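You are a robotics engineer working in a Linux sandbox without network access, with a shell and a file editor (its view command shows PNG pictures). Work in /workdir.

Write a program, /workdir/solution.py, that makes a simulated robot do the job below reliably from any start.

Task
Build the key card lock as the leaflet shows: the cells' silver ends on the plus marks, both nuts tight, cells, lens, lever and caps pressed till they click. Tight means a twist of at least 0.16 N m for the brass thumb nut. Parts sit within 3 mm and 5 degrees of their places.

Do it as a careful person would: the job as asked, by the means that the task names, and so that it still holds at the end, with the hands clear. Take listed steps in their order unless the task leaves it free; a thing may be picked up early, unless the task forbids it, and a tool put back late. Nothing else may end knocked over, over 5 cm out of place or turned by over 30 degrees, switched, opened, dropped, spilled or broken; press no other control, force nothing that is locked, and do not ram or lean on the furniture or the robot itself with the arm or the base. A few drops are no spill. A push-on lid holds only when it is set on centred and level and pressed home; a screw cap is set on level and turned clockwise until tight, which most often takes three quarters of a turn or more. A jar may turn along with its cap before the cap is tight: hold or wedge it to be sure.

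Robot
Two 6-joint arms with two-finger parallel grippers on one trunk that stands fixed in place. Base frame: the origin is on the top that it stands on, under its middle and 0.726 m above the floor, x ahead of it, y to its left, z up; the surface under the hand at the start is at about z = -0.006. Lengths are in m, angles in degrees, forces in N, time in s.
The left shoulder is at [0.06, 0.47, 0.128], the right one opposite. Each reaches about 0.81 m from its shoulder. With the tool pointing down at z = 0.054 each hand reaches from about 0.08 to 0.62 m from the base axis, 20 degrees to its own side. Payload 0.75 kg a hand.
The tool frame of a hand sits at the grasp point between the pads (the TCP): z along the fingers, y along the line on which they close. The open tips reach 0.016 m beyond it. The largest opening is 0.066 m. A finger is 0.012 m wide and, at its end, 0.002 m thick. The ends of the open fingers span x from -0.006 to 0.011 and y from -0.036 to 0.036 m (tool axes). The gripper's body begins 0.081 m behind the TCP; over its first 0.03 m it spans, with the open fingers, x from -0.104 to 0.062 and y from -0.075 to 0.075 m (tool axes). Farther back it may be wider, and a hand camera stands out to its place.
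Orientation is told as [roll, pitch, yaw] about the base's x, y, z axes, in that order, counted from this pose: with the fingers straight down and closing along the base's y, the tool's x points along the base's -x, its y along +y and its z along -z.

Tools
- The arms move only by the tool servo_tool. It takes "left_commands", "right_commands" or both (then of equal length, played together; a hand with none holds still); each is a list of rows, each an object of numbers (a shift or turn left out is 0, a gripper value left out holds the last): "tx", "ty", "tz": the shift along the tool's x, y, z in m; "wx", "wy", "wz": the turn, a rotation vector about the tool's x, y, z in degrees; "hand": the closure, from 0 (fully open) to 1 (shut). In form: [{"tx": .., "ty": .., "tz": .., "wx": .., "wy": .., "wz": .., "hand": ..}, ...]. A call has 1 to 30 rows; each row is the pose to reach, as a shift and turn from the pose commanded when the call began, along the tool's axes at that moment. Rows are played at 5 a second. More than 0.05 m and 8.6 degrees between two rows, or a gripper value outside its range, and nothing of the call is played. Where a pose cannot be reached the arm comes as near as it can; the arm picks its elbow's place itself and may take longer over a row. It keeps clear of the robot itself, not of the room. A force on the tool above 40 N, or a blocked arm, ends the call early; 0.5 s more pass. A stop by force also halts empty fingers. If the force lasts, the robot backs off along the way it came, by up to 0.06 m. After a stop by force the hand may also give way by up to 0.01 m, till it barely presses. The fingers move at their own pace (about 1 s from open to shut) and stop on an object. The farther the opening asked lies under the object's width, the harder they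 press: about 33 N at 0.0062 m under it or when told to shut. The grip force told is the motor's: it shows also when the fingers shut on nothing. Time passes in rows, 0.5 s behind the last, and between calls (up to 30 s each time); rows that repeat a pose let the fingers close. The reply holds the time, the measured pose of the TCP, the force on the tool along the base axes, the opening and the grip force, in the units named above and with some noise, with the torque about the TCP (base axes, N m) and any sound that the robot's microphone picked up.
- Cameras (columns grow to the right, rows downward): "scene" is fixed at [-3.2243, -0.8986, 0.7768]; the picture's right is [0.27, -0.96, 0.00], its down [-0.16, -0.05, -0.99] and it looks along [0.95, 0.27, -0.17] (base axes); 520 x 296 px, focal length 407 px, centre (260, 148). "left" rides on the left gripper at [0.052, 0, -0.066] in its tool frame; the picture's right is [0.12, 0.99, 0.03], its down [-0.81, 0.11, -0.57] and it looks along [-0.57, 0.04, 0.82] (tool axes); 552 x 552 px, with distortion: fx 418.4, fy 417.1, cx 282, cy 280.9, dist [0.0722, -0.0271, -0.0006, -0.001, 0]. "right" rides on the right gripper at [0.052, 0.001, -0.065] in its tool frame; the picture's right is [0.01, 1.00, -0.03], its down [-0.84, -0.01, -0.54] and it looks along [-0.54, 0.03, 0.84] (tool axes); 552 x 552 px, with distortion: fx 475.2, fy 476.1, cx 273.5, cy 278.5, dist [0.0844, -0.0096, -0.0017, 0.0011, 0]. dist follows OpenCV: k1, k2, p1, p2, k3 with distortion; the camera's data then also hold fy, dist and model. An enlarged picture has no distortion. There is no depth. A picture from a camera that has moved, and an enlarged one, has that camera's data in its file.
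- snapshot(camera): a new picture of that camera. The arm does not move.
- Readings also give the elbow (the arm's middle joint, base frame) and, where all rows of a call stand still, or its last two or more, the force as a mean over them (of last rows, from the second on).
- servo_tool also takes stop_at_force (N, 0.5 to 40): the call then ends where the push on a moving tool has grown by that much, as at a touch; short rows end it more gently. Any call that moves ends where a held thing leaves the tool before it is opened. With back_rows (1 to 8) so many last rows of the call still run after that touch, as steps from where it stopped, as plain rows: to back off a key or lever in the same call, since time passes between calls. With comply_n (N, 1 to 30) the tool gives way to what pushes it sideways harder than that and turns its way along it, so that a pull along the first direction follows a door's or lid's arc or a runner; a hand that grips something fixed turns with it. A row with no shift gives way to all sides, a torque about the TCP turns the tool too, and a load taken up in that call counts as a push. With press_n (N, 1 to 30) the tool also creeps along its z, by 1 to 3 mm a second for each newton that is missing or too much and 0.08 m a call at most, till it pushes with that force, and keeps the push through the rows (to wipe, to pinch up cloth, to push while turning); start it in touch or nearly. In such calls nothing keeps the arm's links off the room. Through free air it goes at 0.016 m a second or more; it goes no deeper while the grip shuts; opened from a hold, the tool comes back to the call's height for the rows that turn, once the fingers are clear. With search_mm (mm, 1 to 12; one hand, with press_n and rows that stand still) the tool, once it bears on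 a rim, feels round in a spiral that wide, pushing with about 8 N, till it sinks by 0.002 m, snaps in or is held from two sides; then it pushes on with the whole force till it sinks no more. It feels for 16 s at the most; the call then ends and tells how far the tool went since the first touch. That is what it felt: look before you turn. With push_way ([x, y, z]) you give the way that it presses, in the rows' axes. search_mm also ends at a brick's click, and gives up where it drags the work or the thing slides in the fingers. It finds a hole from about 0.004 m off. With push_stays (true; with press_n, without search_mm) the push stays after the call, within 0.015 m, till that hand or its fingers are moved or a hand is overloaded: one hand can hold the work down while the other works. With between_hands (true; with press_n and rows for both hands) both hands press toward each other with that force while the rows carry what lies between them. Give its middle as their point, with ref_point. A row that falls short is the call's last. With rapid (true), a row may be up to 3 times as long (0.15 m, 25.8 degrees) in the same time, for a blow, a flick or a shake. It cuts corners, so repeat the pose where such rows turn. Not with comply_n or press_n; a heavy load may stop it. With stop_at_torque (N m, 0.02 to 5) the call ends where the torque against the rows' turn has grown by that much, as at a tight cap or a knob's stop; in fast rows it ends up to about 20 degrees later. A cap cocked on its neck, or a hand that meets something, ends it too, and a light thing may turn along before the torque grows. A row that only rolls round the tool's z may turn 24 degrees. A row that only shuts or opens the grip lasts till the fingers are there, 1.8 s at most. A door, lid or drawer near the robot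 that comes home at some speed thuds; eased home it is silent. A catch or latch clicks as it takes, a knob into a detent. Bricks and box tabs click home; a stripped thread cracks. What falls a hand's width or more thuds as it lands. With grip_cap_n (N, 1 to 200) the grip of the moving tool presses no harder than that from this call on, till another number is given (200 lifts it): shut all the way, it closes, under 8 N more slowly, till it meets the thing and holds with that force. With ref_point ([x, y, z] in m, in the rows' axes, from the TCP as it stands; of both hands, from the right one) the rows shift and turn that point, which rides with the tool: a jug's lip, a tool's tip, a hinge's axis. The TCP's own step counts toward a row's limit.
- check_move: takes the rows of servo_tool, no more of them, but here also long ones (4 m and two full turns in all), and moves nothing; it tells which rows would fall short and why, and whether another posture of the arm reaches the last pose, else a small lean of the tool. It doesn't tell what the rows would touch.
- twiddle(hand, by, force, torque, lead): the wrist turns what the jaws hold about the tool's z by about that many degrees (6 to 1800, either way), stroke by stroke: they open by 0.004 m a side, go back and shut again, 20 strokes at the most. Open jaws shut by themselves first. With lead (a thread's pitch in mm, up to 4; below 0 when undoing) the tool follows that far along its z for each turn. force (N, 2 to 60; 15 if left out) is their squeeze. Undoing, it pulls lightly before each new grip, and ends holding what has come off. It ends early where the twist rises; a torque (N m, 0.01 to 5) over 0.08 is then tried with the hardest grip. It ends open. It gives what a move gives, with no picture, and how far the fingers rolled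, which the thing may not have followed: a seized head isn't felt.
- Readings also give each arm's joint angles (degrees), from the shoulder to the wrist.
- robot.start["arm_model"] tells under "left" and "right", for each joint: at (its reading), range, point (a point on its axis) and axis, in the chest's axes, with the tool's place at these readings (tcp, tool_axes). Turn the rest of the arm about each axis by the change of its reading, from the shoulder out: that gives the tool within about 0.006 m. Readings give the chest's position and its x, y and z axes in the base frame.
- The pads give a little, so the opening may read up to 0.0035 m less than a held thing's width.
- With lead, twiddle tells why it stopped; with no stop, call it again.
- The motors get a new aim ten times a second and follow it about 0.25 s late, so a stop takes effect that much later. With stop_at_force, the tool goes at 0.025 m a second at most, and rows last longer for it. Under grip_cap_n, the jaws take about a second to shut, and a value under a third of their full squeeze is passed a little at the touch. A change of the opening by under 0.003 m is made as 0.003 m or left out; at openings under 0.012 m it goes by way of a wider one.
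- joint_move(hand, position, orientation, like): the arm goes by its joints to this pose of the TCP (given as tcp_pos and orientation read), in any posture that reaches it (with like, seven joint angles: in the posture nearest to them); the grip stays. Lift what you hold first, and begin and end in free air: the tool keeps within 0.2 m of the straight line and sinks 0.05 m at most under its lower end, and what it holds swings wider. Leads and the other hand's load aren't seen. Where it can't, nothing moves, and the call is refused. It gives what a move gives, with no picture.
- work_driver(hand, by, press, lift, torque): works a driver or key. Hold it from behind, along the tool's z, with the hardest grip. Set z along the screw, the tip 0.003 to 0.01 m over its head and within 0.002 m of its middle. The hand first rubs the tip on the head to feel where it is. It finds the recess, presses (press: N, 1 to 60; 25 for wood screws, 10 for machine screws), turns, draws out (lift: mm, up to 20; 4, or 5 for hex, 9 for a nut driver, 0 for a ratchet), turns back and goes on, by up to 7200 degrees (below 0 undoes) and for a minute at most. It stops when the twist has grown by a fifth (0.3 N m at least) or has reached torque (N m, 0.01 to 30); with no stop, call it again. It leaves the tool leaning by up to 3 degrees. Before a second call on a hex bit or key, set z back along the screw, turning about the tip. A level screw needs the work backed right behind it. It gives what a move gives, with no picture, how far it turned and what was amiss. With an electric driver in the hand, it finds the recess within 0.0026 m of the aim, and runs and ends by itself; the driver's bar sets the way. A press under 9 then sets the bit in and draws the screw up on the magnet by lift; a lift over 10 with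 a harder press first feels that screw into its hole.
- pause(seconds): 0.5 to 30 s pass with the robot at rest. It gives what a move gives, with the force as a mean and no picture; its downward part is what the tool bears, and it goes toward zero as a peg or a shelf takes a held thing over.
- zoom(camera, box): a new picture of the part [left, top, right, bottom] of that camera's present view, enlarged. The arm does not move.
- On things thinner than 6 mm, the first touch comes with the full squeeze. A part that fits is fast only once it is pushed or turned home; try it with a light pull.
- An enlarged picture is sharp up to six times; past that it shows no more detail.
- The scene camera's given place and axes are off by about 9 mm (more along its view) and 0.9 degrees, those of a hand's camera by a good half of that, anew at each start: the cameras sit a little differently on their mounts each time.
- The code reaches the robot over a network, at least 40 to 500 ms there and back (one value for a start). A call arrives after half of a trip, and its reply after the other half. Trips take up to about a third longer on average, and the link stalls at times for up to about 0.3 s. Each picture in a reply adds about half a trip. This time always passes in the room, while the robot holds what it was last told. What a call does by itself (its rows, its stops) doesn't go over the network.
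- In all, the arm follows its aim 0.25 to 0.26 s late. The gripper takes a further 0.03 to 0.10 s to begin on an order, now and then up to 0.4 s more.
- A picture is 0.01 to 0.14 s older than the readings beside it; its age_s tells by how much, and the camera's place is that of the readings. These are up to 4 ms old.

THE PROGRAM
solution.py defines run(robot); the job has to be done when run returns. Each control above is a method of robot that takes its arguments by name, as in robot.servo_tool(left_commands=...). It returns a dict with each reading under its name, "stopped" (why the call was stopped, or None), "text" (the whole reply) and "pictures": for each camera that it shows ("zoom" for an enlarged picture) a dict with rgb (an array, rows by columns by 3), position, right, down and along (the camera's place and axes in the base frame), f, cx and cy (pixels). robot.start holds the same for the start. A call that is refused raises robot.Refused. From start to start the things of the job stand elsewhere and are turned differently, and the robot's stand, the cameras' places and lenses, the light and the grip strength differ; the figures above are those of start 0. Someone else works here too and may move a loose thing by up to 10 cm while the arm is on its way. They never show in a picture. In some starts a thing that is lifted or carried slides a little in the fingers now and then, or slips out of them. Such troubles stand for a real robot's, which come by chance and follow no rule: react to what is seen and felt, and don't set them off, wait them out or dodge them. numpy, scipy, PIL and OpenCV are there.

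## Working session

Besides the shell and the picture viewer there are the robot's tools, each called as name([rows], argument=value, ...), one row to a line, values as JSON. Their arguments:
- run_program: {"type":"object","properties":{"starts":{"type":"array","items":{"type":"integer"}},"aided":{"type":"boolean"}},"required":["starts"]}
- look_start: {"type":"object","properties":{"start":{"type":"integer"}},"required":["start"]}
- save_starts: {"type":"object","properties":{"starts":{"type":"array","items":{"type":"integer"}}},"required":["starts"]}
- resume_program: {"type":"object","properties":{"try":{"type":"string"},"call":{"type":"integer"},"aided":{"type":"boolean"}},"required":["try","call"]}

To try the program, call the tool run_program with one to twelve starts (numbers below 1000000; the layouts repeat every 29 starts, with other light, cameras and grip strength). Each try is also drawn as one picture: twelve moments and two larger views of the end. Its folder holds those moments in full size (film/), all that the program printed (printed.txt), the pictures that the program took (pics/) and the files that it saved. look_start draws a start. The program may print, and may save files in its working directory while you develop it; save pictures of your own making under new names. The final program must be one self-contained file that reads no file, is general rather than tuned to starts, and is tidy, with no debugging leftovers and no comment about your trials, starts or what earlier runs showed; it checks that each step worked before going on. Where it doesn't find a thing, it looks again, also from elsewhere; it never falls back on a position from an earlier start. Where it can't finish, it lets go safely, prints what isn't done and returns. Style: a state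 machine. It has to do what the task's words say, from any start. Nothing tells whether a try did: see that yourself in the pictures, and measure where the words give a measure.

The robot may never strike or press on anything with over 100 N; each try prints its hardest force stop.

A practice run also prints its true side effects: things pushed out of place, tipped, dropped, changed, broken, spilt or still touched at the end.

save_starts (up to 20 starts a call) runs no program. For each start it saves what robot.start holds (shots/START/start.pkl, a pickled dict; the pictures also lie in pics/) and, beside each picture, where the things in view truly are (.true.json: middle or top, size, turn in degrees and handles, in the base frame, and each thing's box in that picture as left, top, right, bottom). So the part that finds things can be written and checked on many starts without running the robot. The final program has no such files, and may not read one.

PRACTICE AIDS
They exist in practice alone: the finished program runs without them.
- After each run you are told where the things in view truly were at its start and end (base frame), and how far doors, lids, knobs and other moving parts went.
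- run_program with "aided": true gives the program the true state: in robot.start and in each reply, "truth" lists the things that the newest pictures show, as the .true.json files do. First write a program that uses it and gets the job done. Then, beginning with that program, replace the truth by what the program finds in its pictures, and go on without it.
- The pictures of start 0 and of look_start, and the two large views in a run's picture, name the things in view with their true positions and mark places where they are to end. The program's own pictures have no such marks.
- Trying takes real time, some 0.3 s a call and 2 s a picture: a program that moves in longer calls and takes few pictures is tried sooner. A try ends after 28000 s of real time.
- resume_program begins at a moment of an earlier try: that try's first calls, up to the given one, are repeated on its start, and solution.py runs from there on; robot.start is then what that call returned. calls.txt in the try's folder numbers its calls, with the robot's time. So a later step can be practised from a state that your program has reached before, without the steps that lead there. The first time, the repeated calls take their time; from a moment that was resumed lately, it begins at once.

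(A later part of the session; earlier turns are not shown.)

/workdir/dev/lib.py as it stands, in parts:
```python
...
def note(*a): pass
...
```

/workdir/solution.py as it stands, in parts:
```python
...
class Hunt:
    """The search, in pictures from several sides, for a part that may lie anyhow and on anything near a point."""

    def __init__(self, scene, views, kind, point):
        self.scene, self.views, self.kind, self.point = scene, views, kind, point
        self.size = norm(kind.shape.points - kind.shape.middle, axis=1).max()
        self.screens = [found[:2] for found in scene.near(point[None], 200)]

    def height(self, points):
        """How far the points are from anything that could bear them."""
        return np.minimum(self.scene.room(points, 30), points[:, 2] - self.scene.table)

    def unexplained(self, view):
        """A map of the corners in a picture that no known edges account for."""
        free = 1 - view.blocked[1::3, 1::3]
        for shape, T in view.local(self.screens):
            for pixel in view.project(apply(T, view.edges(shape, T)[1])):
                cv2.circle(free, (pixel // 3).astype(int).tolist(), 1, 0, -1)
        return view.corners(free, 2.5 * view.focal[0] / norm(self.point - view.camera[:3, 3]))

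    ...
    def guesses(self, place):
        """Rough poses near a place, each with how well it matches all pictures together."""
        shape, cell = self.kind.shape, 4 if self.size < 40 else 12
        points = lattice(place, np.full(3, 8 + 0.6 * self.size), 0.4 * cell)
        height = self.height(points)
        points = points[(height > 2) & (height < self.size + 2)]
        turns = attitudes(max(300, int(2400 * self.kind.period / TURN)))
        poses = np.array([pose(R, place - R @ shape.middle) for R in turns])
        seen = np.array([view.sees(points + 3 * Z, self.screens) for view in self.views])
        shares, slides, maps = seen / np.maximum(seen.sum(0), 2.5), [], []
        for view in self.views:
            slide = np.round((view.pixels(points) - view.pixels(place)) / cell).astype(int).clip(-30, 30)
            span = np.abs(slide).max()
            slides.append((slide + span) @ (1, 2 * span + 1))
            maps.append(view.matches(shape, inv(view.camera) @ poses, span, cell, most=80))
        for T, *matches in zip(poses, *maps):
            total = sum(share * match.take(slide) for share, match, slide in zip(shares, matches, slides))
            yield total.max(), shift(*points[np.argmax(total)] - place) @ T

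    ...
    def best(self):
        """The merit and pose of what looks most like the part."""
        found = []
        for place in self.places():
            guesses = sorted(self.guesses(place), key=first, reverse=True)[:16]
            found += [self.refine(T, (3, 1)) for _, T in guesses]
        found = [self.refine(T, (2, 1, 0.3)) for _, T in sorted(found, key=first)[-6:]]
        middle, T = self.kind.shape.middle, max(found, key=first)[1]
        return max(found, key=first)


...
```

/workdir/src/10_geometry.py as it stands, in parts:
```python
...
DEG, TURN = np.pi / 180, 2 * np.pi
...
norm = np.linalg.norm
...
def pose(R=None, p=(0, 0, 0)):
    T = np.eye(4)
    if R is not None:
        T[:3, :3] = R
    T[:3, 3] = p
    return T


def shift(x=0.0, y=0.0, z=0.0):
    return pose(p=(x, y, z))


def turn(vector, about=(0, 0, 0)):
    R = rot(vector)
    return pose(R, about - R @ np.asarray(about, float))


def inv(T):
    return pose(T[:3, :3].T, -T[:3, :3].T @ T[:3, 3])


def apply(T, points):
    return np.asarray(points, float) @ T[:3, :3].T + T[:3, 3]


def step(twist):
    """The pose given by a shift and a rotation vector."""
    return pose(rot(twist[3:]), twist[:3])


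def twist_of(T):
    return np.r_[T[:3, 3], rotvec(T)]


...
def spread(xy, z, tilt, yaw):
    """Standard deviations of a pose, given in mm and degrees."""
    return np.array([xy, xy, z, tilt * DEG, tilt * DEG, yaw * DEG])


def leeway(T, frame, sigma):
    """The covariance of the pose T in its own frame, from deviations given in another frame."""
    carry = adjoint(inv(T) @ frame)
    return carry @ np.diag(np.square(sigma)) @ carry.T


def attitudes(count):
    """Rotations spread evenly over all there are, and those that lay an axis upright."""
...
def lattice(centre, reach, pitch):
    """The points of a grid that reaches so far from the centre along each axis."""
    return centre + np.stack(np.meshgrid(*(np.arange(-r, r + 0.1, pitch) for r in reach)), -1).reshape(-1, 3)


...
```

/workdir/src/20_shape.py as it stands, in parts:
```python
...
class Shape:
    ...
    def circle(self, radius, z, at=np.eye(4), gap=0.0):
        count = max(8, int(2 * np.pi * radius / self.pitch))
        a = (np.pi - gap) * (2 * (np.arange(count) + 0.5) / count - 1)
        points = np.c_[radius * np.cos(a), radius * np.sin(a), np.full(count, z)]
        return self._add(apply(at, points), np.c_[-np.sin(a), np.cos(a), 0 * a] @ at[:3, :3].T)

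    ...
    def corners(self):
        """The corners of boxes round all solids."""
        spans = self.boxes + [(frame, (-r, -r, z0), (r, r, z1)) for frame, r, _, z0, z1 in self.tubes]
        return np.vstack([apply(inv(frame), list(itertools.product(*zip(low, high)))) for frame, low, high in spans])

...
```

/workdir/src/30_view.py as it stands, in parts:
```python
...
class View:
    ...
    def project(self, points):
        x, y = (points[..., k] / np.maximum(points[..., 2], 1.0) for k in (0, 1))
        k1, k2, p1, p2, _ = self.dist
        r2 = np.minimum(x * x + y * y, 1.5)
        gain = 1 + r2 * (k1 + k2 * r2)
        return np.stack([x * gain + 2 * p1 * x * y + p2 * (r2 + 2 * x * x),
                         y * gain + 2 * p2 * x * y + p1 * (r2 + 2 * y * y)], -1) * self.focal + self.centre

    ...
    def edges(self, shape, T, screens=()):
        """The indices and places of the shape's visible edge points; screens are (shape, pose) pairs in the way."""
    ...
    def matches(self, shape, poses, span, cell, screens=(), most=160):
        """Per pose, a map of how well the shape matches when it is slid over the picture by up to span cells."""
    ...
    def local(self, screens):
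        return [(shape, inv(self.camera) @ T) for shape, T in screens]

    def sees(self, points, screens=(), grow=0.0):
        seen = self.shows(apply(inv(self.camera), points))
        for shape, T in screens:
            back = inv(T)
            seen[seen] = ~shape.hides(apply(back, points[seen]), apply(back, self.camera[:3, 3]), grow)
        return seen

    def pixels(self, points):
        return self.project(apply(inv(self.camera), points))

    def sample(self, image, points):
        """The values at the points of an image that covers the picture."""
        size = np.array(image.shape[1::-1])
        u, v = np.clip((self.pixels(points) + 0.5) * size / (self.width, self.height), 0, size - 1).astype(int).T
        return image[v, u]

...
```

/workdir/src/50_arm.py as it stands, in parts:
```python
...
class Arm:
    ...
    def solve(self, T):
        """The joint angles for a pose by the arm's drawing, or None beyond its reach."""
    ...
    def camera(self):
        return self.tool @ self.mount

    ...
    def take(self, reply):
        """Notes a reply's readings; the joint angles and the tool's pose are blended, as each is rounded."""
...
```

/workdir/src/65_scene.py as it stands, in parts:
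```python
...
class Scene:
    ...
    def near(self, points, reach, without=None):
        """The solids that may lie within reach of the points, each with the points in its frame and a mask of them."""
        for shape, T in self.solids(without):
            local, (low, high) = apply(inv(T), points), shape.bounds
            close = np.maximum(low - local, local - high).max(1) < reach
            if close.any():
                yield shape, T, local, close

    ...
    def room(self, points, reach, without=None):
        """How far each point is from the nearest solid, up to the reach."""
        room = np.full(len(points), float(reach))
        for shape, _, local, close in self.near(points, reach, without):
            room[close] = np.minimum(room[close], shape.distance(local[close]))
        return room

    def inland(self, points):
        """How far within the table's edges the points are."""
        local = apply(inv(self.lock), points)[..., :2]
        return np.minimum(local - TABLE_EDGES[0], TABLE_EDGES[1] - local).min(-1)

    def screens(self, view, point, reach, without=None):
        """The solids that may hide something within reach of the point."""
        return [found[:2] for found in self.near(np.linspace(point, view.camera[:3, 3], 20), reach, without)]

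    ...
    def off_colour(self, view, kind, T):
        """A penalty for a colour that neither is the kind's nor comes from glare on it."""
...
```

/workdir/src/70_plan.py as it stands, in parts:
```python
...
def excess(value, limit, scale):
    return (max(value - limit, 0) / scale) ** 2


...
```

```bash
cd /workdir; cat src/45_parts.py src/40_lock.py; cat dev/t_hunt.py dev/drops.py dev/exp_drop.py dev/patches.py dev/ed.py
```

```text
def cap_shape(radius, bore, top):
    s = Shape().tube(radius, 0.4, top - 1.5, bore + 0.5).tube(radius - 1.5, 5.8, top, edges="t")
    return s.circle(radius, 5.8).circle(bore + 0.5, 0).circle(bore, 5.8)


def nut_shape():
    return Shape().tube(11.8, 5, 14).tube(7, 0.4, 5).circle(3.15, 14).circle(3.15, 0.4)


def ring_shape(radius, bore, top):
    s = Shape().tube(radius, 0.4, top, bore + 1).tube(radius - 1, 1, 10, bore, edges="")
    return s.circle(bore + 1, 11).circle(bore, 10).circle(bore, 1)


def cell_shape():
    s = Shape().tube(6.95, -25.1, 23.9, at=ALONG_X).circle(6.95, 11, ALONG_X)
    return s.tube(2.4, 23.9, 25.2, at=ALONG_X, edges="ts")


def hub_shape():
    s = Shape().tube(12.4, 0.5, 17.8).box(-24.1, -12.1, -2.6, 2.6, 0.2, 5.4)
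    return s.rect(-4.3, 4.3, -4.3, 4.3, 18).rect(-4.3, 4.3, -4.3, 4.3, 0.3)


def motor_shape():
    s = Shape().box(-9.85, 9.85, -20.9, -1.4, 0.3, 18.8).box(-10, 10, -1.4, 20.9, 0.3, 4.9)
    return s.tube(7, -1.4, 18.8, at=shift(z=11.6) @ ALONG_Y)


def board_shape():
    s = Shape().tube(10, 1.6, 13.5).tube(8.5, 1.6, 15, edges="t").box(-25, 25, -22, 22, 0, 1.6, "tb")
    for k in (-1, 1):
        s.circle(2.45, 1.6, shift(19 * k, 17)).rect(17 * k, 23 * k, -20, -14, 2.1)
        for y in (-8, -3, 2, 7):
            s.rect(19.9 * k, 22.1 * k, y - 1.6, y + 1.6, 1.7)
    return s


def spindle_shape():
    return Shape().box(-4, 4, -4, 4, 1, 53).box(-3, 3, -3, 3, 0, 54, "t")


def cover_shape():
    s = Shape(3.0).box(-176.5, 176.5, -30, 30, 0, 29.5)
    s.pitch = 1.2
    for k in (-1, 1):
        s.circle(3.3, 29.5, shift(k * STUD_X)).circle(2.35, 30, shift(-40.4, 8 * k))
    for at, radius, bore in ((shift(BOARD_X), 15.4, 11.7), (shift(KEY_X), 8.5, 6.2)):
        s.tube(radius, 29.5, 34, at=at, edges="b").tube(radius + 0.45, 33.4, 34.45, at=at, edges="t")
        s.circle(bore, 34.45, at)
    return s.circle(6.2, 29.5, shift(HUB_X))


def lever_shape():
    s = Shape(2.0).tube(13.9, 0.5, 33.5).tube(10.8, 33.5, 38, edges="ts").tube(9.8, 33.5, 39, edges="t")
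    for x in (-3.3, 3.3):
        s.tube(6.4, -111, -13, at=shift(x, 0, 25.45) @ ALONG_Y, edges="s")
        s.tube(6.4, 4, 28, at=shift(x, -108.8), edges="s")
    s.box(-3.3, 3.3, -111, -13, 19.1, 31.8, "").box(-3.3, 3.3, -115.2, -102.4, 4, 28, "")
    return s.rect(-4.75, 4.75, -4.75, 4.75, 0)


def leaflet_shape():
    """The leaning leaflet with its panels' borders; its frame lies on the middle of its foot."""
    face = Shape(6.0).box(-207, 207, -3, 300, -4, 0, "").rect(-203, 203, 0, 296, 0)
    for y in (8, 92, 176, 260):
        face.line((-194, y, 0), (194, y, 0))
    for x, y0, y1 in ((-97, 8, 260), (0, 92, 260), (97, 92, 260), (49, 8, 92)):
        face.line((x, y0, 0), (x, y1, 0))
    for y, depth in ((110, 160), (200, 90), (260, 40)):
        face.box(-203, 203, 0, y, -depth, -4, "")
    return Shape().join(face, turn(X * 60 * DEG))


def stand_shape():
    """The robot's own feet and camera pole, in the base frame."""
    s = Shape().tube(52, -15, 72, edges="").tube(26, 0, 700, at=turn(-Y * 7 * DEG), edges="")
    for y in (-470, 470):
        s.tube(92, -15, 14, at=shift(60, y), edges="").tube(72, 0, 95, at=shift(60, y), edges="")
        s.box(-150, 60, y - 75, y + 75, -15, 70, "")
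    return s


def walls_shape():
    """The walls behind the table and to its left, in the lock's frame."""
    return Shape().box(-1200, 1200, 452, 900, -200, 900, "").box(-1200, -770, -900, 900, -200, 900, "")


# ---------------------------------------------------------------- the kit
# The lock's frame lies on the middle of its plate: x runs from the cells to the lever, z is up.
# A part's frame lies on its underside and has the lock's axes once the part is fitted.

TABLE_Z, TABLE_EDGES = -32.8, np.array([[-650, -352], [638, 445]])
STUD_X, HUB_X, KEY_X, MOTOR_X, BOARD_X = 162.5, 82.5, 122.5, 40.5, -1.5
BAYS = [(x, y) for x in (-119.5, -61.5) for y in (16.0, -16.0)]


def bay_shape():
    """The print on the floor of a cell's bay; its plus mark is at +x."""
    s = Shape(2.0)
    for k in (-1, 1):
        s.line((-22.2, 5 * k, 2.3), (19.3, 5 * k, 2.3)).line((19.3, 5 * k, 2.3), (19.3, 2 * k, 2.3))
        s.line((19.3, 2 * k, 2.3), (22.1, 2 * k, 2.3))
        for j in (-1, 1):
            corner = (13.7 + 0.7 * j, 0.7 * k, 2.3)
            s.line(corner, (13.7 + 3.8 * j, 0.7 * k, 2.3)).line(corner, (13.7 + 0.7 * j, 3.8 * k, 2.3))
    for x, half in ((-22.2, 5), (8.1, 5), (22.1, 2)):
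        s.line((x, -half, 2.3), (x, half, 2.3))
    return s


def body_shape():
    """The block with the bare lock plate on it."""
    s = Shape(3.0).box(-196, 196, -47.6, 47.6, TABLE_Z, -3.5).box(-172, 172, -25.9, 25.9, -3.5, 0, "t")
    s.box(-148.5, -32.5, -26, 26, 0, 2.3, "")
    for x0, x1 in ((-148.5, -145.9), (-93.1, -87.9), (-35.1, -32.5)):
        s.box(x0, x1, -26, 26, 0, 12.5, "t")
    for x in (-148.5, -32.5):
        s.line((x, -26, 0), (x, 26, 0))
    for (x, y), dx, dy in itertools.product(BAYS, (-18, 18), (-8.8, 8.8)):
        s.box(x + dx - 2.9, x + dx + 2.9, y + dy - 1.2, y + dy + 1.2, 2.3, 8.7, "ts")
    s.pitch = 2.0
    for k in (-1, 1):
        s.tube(6, 0, 23.5, at=shift(k * STUD_X)).tube(3, 23.5, 38.4, at=shift(k * STUD_X), edges="ts")
        s.circle(4.9, -1.9, shift(k * 188.2))
        peg = shift(BOARD_X + k * 19, 17)
        s.tube(4.2, 0, 3.7, at=peg).tube(2, 3.7, 9.2, at=peg, edges="ts")
    s.box(BOARD_X - 20, BOARD_X + 20, -21, -15, 0, 3.7)
    x0, x1, y = MOTOR_X - 13, MOTOR_X + 13, 24
    for inset, z in ((0, 0), (0, 6), (1.4, 6), (2.6, 4.75), (2.6, 0)):
        s.rect(x0 + inset, x1 - inset, inset - y, y - inset, z)
        if inset and z:
            for wall in ((x0, x0 + inset, -y, y), (x1 - inset, x1, -y, y), (x0, x1, -y, inset - y), (x0, x1, y - inset, y)):
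                s.box(*wall, 0, z, "")
    for x, radius, bore, top, gap in ((HUB_X, 18, 12.9, 5.9, 0.3), (KEY_X, 12, 8.95, 7.8, 0)):
        at = shift(x)
        s.tube(radius, 0, top, bore + 1, at, gap=gap).tube(radius, 0, top - 1, bore, at, "")
        s.circle(bore + 1, top, at, gap).circle(bore, top - 1, at, gap).circle(bore, 0, at, gap)
    return s


def lock_shape(bay_turns=()):
    s = body_shape()
    for (x, y), yaw in zip(BAYS, bay_turns):
        s.join(bay_shape(), pose(rot(Z * yaw), (x, y, 0)))
    return s


from drops import *
import lib
cv2.setNumThreads(1); names=sys.argv[2:]; ims=[]; rng=np.random.default_rng(0)
for a,name,tr,ns,job,V in drops(sys.argv[1].split(','),want=lambda n:not names or n in names):
    rekit=__import__('patches').rekit; rekit(job); sc=job.scene; c=np.array(tr['centre'])*1e3; kind=sc.kit[name]
    sc.things=[t for t in sc.things if not t.perched]; P=[]; lib.note=lambda *x:P.append(x)
    t=time.time(); m,T=Hunt(sc,V,kind,c+(*rng.normal(0,20,2),0)).best(); lo,hi=kind.shape.bounds
    print(a,ns[0],name,'m %.2f'%m,'err',(apply(T,(lo+hi)/2)-c).round(),'tilt',round(tilt_of(T)/DEG),tr['tilt'],'places',[(round(norm(x[1]-c)),round(float(x[2]),2)) for x in P if 'place' in x[0]][:3],*[x[1:] for x in P if 'place' not in x[0]],'%.0fs'%(time.time()-t),flush=True)
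from lib import *
import harness
def drops(runs=('28_0','28_1','28_2','28_3','28_4','28_5'),want=lambda name:True):
    for a in runs:
        D=[d for d in stream(rundir(a)+'/drops.pkl') if want(d[0])]
        if not D: continue
        need={n for d in D for n in d[2]}; it=views(a,D[-1][3],lambda n:n in need)
        for name,tr,ns,job in D:
            V=[next(it)[2] for n in ns]; yield a,name,tr,ns,job,V
def crop(v,p,size=30,out=120):
    c=apply(inv(v.camera),p); u=v.project(c); r=size*v.focal[0]/c[2]
    M=np.array([[-2*r/out,0,u[0]+r],[0,-2*r/out,u[1]+r]]); return cv2.warpAffine((255*(v.rgb[...,::-1]/255)**.75).astype(np.uint8),M,(out,out),flags=cv2.WARP_INVERSE_MAP|cv2.INTER_CUBIC),M
if __name__=='__main__':
    ims=[]
    for a,name,tr,ns,job,V in drops():
        im=crop(V[0],np.array(tr['centre'])*1e3,70 if name=='lever' else 32)[0]; cv2.putText(im,f"{a[3:]}:{ns[0]} {tr.get('tilt')}",(2,12),0,.4,(0,255,255),1); ims.append((name,im))
    sheet([i for _,i in sorted(ims,key=first)],12)
from harness import *
def run(robot):
    def patch(job,state):
        for f in (job.find_lock,job.calibrate,job.survey): f()
        sc=job.scene; rng=np.random.default_rng(int(abs(sc.lock[0,3])*100)); onlock=rng.random()<.4; out=open('drops.pkl','wb'); rec=job.robot
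        names={'hub':'lever hub','motor':'lock motor','board':'circuit board','spring ring':'spring ring','coil':'reader coil','key cylinder':'key cylinder','spindle':'square spindle','nut':'brass thumb nut','keyhole cap':'keyhole cap','lens':'reader lens','lever cap':'lever cap','lever':'door lever'}
        for name in ['keyhole cap','lens','lever cap','nut','hub','motor','board','spring ring','coil','key cylinder','nut','spindle','lever']:
            try:
                th=[t for t in sc.named(name) if not t.perched and t.sure or name=='spindle'][0]; job.seat=next(s for s in sc.seats if s.kind is th.kind)
                st=Station(sc,th,th.T); job.move=best_move(job.arms,st,st)
                job.inspect(); job.pick(); arm=job.arm
                for _ in range(300):
                    p=apply(sc.lock,(rng.uniform(-160,160),rng.uniform(-20,20),rng.uniform(50,80))) if onlock else th.place+(*rng.normal(0,15,2),rng.uniform(60,140))
                    T=tool_pose(p,rng.uniform(-3,3),(rng.uniform(-15,15) if onlock else rng.choice([-1,1])*rng.uniform(40,120))*DEG); q=arm.joints_for(T)
                    if q is not None and posture_cost(arm,T)<40 and room_cost(sc,arm,q,66,margin=10)<1: break
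                job.travel(arm,T); job.held=None; arm.fingers(66); rec.pause(seconds=2); place=p*(1,1,0)
                for d in (380,480):
                    job.look_at(place,d); tr=[t for t in rec.truth if t['name']==names[name]]
                    if tr: break
                tr=min(tr,key=lambda t:norm(np.array(t['centre'])*1e3-place)); place=np.array(tr['centre'])*1e3; V=[];ns=[]
                for k in range(4):
                    v=job.look_at(place+(*rng.normal(0,8,2),0),170,0,V)
                    if v: V.append(v); ns.append(rec.n)
                tr=min([t for t in rec.truth if t['name']==names[name]]+[tr],key=lambda t:norm(np.array(t['centre'])*1e3-place)//30)
                lib.note('DROP',name,p,tr,ns); pickle.dump((name,tr,ns,job),out); out.flush()
                T=shift(*place-8*Z); sc.things.append(Thing(T,sc.kit['lens'],{sc.kit['lens']:(.9,T)},perched=True))
            except Exception as e:
                lib.note('FAIL',name,repr(e)); job.held=None; job.arm.fingers(66); job.arm.rise(40)
        return State.FINISH
    start(robot,patch=patch)
from lib import *
def rekit(job,state=None):
    sc=job.scene; kit=make_kit(sc.scale)
    for n,k in kit.items(): sc.kit[n].__dict__=k.__dict__
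    for a,b in zip(sc.seats,make_seats(sc.kit,sc.scale,[yaw_of(s.T) for s in sc.seats[:4]])): a.T,a.depth=b.T,b.depth

def goto(name):
    def f(job,state): rekit(job); return State[name]
    return f
def edit(name,*pairs):
    import glob
    p=glob.glob(f'/workdir/src/*{name}*.py')[0]; s=open(p).read()
    for pair in pairs:
        if len(pair)==3:
            a,b,new=pair; assert s.count(a)==1,(s.count(a),a); i=s.index(a); j=s.index(b,i) if b else len(s); s=s[:i]+new+s[j:]
        else:
            old,new=pair; assert s.count(old)==1,(s.count(old),old); s=s.replace(old,new)
    open(p,'w').write(s)
```

```bash
cd /workdir/runs; for d in 0*; do if [ -f $d/log.txt ]; then n=$(grep -c "left the tool\|slipped" $d/log.txt); last=$(grep -E "^[A-Z_]+ .*@" $d/log.txt | tail -1); s=$(grep -B12 "left the tool\|slipped" $d/log.txt | grep -E "^(PICK|CARRY|LINE_UP|SET_DOWN|PUSH)" | tail -1); echo "$d slips $n [$s] last: $last"; fi; done; du -sh /workdir/runs; df -h /workdir | tail -1
```

```text
012_start0 slips 0 [] last: 
012_start23 slips 0 [] last: 
012_start28 slips 0 [] last: 
013_start0 slips 0 [] last: 
013_start1 slips 0 [] last: 
013_start12 slips 0 [] last: 
013_start15 slips 0 [] last: 
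013_start18 slips 0 [] last: 
013_start2 slips 0 [] last: 
013_start23 slips 0 [] last: 
013_start3 slips 0 [] last: 
013_start34 slips 0 [] last: 
013_start35 slips 0 [] last: 
013_start4 slips 0 [] last: 
013_start7 slips 0 [] last: 
014_start15 slips 0 [] last: 
014_start23 slips 0 [] last: 
015_start15 slips 0 [] last: RECOVER key cylinder @408 t=652
015_start23 slips 0 [] last: INSPECT cover @419 t=721
016_start0 slips 0 [] last: RECOVER cover @384 t=531
016_start15 slips 0 [] last: RECOVER cover @404 t=599
016_start23 slips 0 [] last: RECOVER coil @303 t=497
016_start28 slips 0 [] last: RECOVER cover @404 t=546
016_start34 slips 0 [] last: RECOVER cell @201 t=325
016_start35 slips 0 [] last: RECOVER cover @415 t=584
017_start0 slips 0 [] last: RECOVER lever @107 t=948
018_start0 slips 1 [SET_DOWN nut @13 t=538] last: FINISH lever cap @259 t=1050
019_start0 slips 1 [PICK nut @81 t=710] last: RECOVER nut @86 t=718
021_start100 slips 2 [PICK nut @607 t=953] last: RECOVER nut @628 t=983
021_start101 slips 0 [] last: RECOVER cell @184 t=300
021_start102 slips 0 [] last: RECOVER cell @155 t=222
021_start103 slips 0 [] last: RECOVER key cylinder @375 t=613
023_start100 slips 1 [CARRY nut @546 t=874] last: CHOOSE nut @617 t=978
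023_start101 slips 0 [] last: FINISH lever cap @791 t=1465
023_start102 slips 0 [] last: FINISH lever cap @843 t=1363
023_start103 slips 0 [] last: CHOOSE lever @823 t=1478
023_start104 slips 0 [] last: RECOVER motor @235 t=335
023_start105 slips 1 [CARRY cell @101 t=170] last: RECOVER cell @289 t=496
024_start103 slips 0 [] last: REGRIP lever @30 t=1241
025_start103 slips 0 [] last: FINISH lever cap @140 t=1430
026_start103 slips 0 [] last: CHOOSE lever @15 t=1255
027_start103 slips 0 [] last: CHOOSE lever @21 t=1247
028_start0 slips 0 [] last: FINISH lever @422 t=604
028_start1 slips 0 [] last: FINISH lever @360 t=539
028_start2 slips 1 [] last: FINISH lever @357 t=493
028_start3 slips 0 [] last: FINISH lever @270 t=458
028_start4 slips 0 [] last: FINISH spindle @336 t=481
028_start5 slips 0 [] last: FINISH spindle @307 t=501
5.0G	/workdir/runs
/dev/vda        252G  6.9G   75G   9% /
```

```bash
cd /workdir/dev; timeout 500 python drops.py
```

```text
(no output)
```

View /workdir/view/a.png

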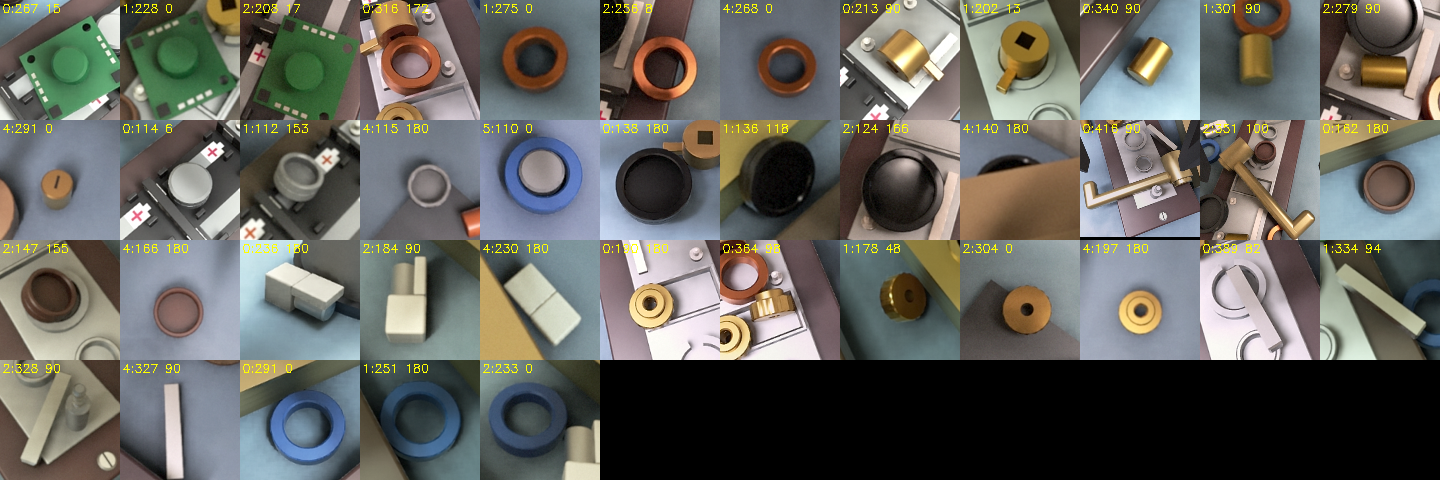

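```bash
cd /workdir/dev; cat > ../src/67_stray.py <<'E'
class Hunt:
    """The search, in pictures from several sides, for a part that may lie anyhow and on anything near a point."""

    def __init__(self, scene, views, kind, point):
        self.scene, self.views, self.kind, self.point = scene, views, kind, point
        self.size = norm(kind.shape.points - kind.shape.middle, axis=1).max()
        self.screens = [found[:2] for found in scene.near(point[None], 200)]

    def height(self, points):
        """How far the points are from anything that could bear them."""
        return np.minimum(self.scene.room(points, 30), points[:, 2] - self.scene.table)

    def unexplained(self, view):
        """A map of the corners in a picture that no known edges account for."""
        free = 1 - view.blocked[1::3, 1::3]
        for shape, T in view.local(self.screens):
            for pixel in view.project(apply(T, view.edges(shape, T)[1])):
                cv2.circle(free, (pixel // 3).astype(int).tolist(), 1, 0, -1)
        return view.corners(free, 2.5 * view.focal[0] / norm(self.point - view.camera[:3, 3]))

    def places(self, reach):
        """The likeliest places for the part's middle within reach of the point."""
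        scene = self.scene
        points = lattice((*self.point[:2], scene.table + 50), (reach, reach, 44), 4)
        points = points[(np.abs(self.height(points) - 9) < 6) & (scene.inland(points) > 0)]
        seen = np.array([view.sees(points, self.screens) for view in self.views])
        found = np.sqrt([np.abs(view.sample(self.unexplained(view), points)) for view in self.views])
        worth = (found * seen).sum(0) / np.maximum(seen.sum(0), 2.5)
        for _ in range(6):
            if worth.max(initial=0) > 0.1:
                point = points[np.argmax(worth)]
                note("   place", point, worth.max())
                worth[norm(points - point, axis=1) < 25] = 0
                yield point

    def guesses(self, place):
        """Rough poses near a place, each with how well it matches all pictures together."""
        shape, cell = self.kind.shape, 4 if self.size < 40 else 12
        points = lattice(place, np.full(3, min(8 + 0.6 * self.size, 60)), 0.4 * cell)
        height = self.height(points)
        points = points[(height > 2) & (height < self.size + 2)]
        turns = attitudes(max(300, int(2400 * self.kind.period / TURN)))
        poses = np.array([pose(R, place - R @ shape.middle) for R in turns])
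        seen = np.array([view.sees(points + 3 * Z, self.screens) for view in self.views])
        shares, slides, maps = seen / np.maximum(seen.sum(0), 2.5), [], []
        for view in self.views:
            slide = np.round((view.pixels(points) - view.pixels(place)) / cell).astype(int).clip(-30, 30)
            span = np.abs(slide).max()
            slides.append((slide + span) @ (1, 2 * span + 1))
            maps.append(view.matches(shape, inv(view.camera) @ poses, span, cell, most=80))
        for T, *matches in zip(poses, *maps):
            total = sum(share * match.take(slide) for share, match, slide in zip(shares, matches, slides))
            yield total.max(), shift(*points[np.argmax(total)] - place) @ T

    def refine(self, T, rounds):
        """Fits a pose to all pictures together; returns its merit, the pose, and how many edges it accounts for."""
        scene, shape = self.scene, self.kind.shape
        for slack in rounds:
            covariance = leeway(T, T @ shift(*shape.middle), slack * spread(1, 1, 3, 3))
            stiffness, reach = np.linalg.inv(covariance), slack * (2.5 + self.size / 15)
            fits = [view.fit(shape, inv(view.camera) @ T, covariance, reach,
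                             view.local(scene.screens(view, apply(T, shape.middle), self.size))) for view in self.views]
            pulls = [(fit.information + stiffness) @ twist_of(inv(T) @ view.camera @ fit.T)
                     for view, fit in zip(self.views, fits)]
            T = T @ step(np.linalg.solve(stiffness + sum(fit.information for fit in fits), sum(pulls)))
        counts, scores = np.transpose([(fit.count, fit.score) for fit in fits])
        unborne = 0.02 * excess(abs(np.percentile(self.height(apply(T, shape.points)), 1)), 2, 1)
        merit = counts @ scores / (counts.sum() + 0.15 * len(shape.points)) - unborne
        return merit, T, counts @ (scores - 0.15 - unborne)

    def best(self, reach):
        """The merit and pose of what looks most like the part."""
        middle, found = self.kind.shape.middle, []
        for place in self.places(reach):
            found += [self.refine(T, (3, 1)) for _, T in sorted(self.guesses(place), key=first)[-16:]]
        if not found:
            return 0.0, None
        found = [self.refine(T, (2, 1, 0.3)) for _, T, _ in sorted(found, key=first)[-6:]]
        merit, T, _ = best = max(found, key=first)
        turns = [turn(vector, middle) for vector in Rotation.create_group("O").as_rotvec()]
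        turns += [turn(np.pi * axis, middle + z * Z) for axis in (X, Y) for z in (-3, 3)]
        found = [best] + [self.refine(T @ other, (3, 1, 1, 0.3)) for other in turns]
        _, T, _ = max((other for other in found if other[0] > 0.7 * merit), key=operator.itemgetter(2))
        note("   hunted", merit, np.median([self.scene.off_colour(view, self.kind, T) for view in self.views]))
        return merit, T


E
sed -i 's/\.best()/.best(100)/' t_hunt.py; sed -i "s/\*\[x\[1:\] for x in P if 'place' not in x\[0\]\]/*['%.2f'%x[2] for x in P if 'place' not in x[0]]/" t_hunt.py
(timeout 560 python t_hunt.py 28_0,28_4 > /tmp/h1.txt 2>&1 &  timeout 560 python t_hunt.py 28_1,28_2,28_5 > /tmp/h2.txt 2>&1; wait); cat /tmp/h1.txt /tmp/h2.txt
```

```text
28_0 114 keyhole cap m 0.63 err [-6. -1.  2.] tilt 6 6 places [(26, 0.91), (15, 0.89), (65, 0.88)] 0.04 15s
28_0 138 lens m 0.61 err [-4. -2.  0.] tilt 180 180 places [(10, 1.26), (16, 1.18), (25, 1.07)] 0.01 19s
28_0 162 lever cap m 0.62 err [-6. -1.  2.] tilt 178 180 places [(12, 1.28), (85, 1.05), (91, 0.91)] 0.07 14s
28_0 190 nut m 0.56 err [ 34. 104.  -2.] tilt 6 180 places [(156, 1.06), (6, 1.02), (131, 0.87)] 0.33 13s
28_0 213 hub m 0.64 err [-6. -1.  2.] tilt 90 90 places [(7, 1.13), (50, 1.01), (105, 0.98)] 0.03 40s
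28_0 236 motor m 0.61 err [-5. -2.  1.] tilt 180 180 places [(23, 1.23), (78, 1.23), (104, 1.15)] 0.09 40s
28_0 267 board m 0.68 err [-6. -1.  2.] tilt 15 15 places [(29, 1.05), (19, 1.04), (25, 1.01)] 0.02 56s
28_0 291 spring ring m 0.67 err [-6.  0.  2.] tilt 1 0 places [(14, 1.32), (82, 1.08), (93, 1.08)] 0.00 16s
28_0 316 coil m 0.54 err [-6. -1.  1.] tilt 7 172 places [(10, 1.4), (30, 1.12), (88, 1.07)] 0.02 16s
28_0 340 key cylinder m 0.60 err [-5. -2.  0.] tilt 88 90 places [(5, 1.29), (71, 0.9), (21, 0.83)] 0.04 17s
28_0 364 nut m 0.51 err [-32.  -6.   2.] tilt 179 98 places [(37, 1.41), (16, 1.36), (95, 1.23)] 0.02 13s
28_0 389 spindle m 0.56 err [-5. -1.  2.] tilt 82 82 places [(75, 1.36), (99, 1.29), (52, 1.14)] 0.05 19s
28_0 416 lever m 0.58 err [-3. -1.  1.] tilt 90 90 places [(35, 1.3), (105, 1.06), (74, 0.99)] 0.02 90s
28_4 115 keyhole cap m 0.52 err [-6. -0.  0.] tilt 179 180 places [(9, 1.34), (29, 0.95), (102, 0.94)] 0.22 8s
28_4 140 lens m 0.17 err [-63. -33.  80.] tilt 44 180 places [(95, 0.24), (61, 0.23), (34, 0.22)] 0.35 4s
28_4 166 lever cap m 0.59 err [-6. -1.  0.] tilt 179 180 places [(4, 1.27), (22, 0.98), (89, 0.86)] 0.03 13s
28_4 197 nut m 0.59 err [-6. -0.  1.] tilt 179 180 places [(3, 1.5), (49, 0.75), (92, 0.7)] 0.02 8s
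28_4 230 motor m 0.53 err [-3. -1.  1.] tilt 179 180 places [(22, 1.05), (20, 1.02), (95, 0.99)] 0.03 34s
28_4 268 coil m 0.65 err [-5. -0. -1.] tilt 0 0 places [(7, 1.4), (24, 0.99), (123, 0.94)] 0.03 10s
28_4 291 key cylinder m 0.65 err [-6. -0. -0.] tilt 179 0 places [(4, 1.24), (124, 1.19), (106, 1.12)] 0.03 10s
28_4 327 spindle m 0.62 err [-6.  0.  1.] tilt 90 90 places [(62, 0.96), (31, 0.92), (79, 0.9)] 0.04 17s
28_1 112 keyhole cap m 0.54 err [ 2. -1.  1.] tilt 155 153 places [(8, 0.91), (18, 0.83), (35, 0.72)] 0.15 17s
28_1 136 lens m 0.43 err [ 2. -0.  0.] tilt 117 118 places [(71, 1.0), (51, 0.9), (20, 0.85)] 0.07 21s
28_1 178 nut m 0.54 err [1. 1. 2.] tilt 48 48 places [(4, 1.3), (89, 1.15), (22, 0.99)] 0.09 13s
28_1 202 hub m 0.39 err [40. 88. -7.] tilt 3 13 places [(95, 1.3), (141, 1.15), (162, 1.07)] 0.16 38s
28_1 228 board m 0.46 err [ 1. -0.  2.] tilt 1 0 places [(87, 1.19), (32, 1.05), (26, 0.93)] 0.04 61s
28_1 251 spring ring m 0.63 err [-1. -0.  2.] tilt 1 180 places [(63, 1.36), (23, 1.2), (13, 1.15)] 0.01 17s
28_1 275 coil m 0.61 err [2. 1. 3.] tilt 1 0 places [(13, 1.28), (16, 1.07), (165, 1.0)] 0.01 11s
28_1 301 key cylinder m 0.50 err [2. 1. 1.] tilt 90 90 places [(13, 1.54), (35, 1.4), (14, 1.12)] 0.02 14s
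28_1 334 spindle m 0.67 err [-0.  0.  0.] tilt 93 94 places [(69, 1.37), (40, 1.32), (49, 1.16)] 0.12 20s
28_2 124 lens m 0.43 err [-4.  5.  1.] tilt 166 166 places [(45, 0.85), (52, 0.84), (85, 0.79)] 0.05 20s
28_2 147 lever cap m 0.46 err [-5.  5.  1.] tilt 155 155 places [(14, 0.77), (71, 0.72), (77, 0.67)] 0.04 17s
28_2 184 motor m 0.50 err [-5.  4. -0.] tilt 90 90 places [(22, 1.2), (80, 1.05), (19, 1.01)] 0.01 41s
28_2 208 board m 0.62 err [-5.  4.  2.] tilt 17 17 places [(28, 0.92), (31, 0.91), (28, 0.79)] 0.01 60s
28_2 233 spring ring m 0.55 err [-5.  4.  1.] tilt 2 0 places [(24, 1.13), (15, 1.07), (30, 0.89)] 0.01 16s
28_2 256 coil m 0.61 err [-4.  4.  2.] tilt 9 8 places [(18, 0.99), (85, 0.91), (8, 0.88)] 0.03 17s
28_2 279 key cylinder m 0.54 err [-4.  5.  1.] tilt 88 90 places [(53, 0.98), (13, 0.96), (14, 0.9)] 0.02 19s
28_2 304 nut m 0.59 err [-7.  3.  3.] tilt 1 0 places [(5, 1.3), (27, 0.92), (30, 0.64)] 0.04 8s
28_2 328 spindle m 0.57 err [-5.  5.  0.] tilt 90 90 places [(126, 1.24), (104, 1.11), (87, 1.1)] 0.10 19s
28_2 351 lever m 0.18 err [ 8.  0. -1.] tilt 96 100 places [(76, 1.02), (63, 0.97), (66, 0.91)] 0.01 82s
28_5 110 keyhole cap m 0.55 err [ 3. -2.  4.] tilt 1 0 places [(62, 0.86), (155, 0.69), (28, 0.67)] 0.05 9s
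```

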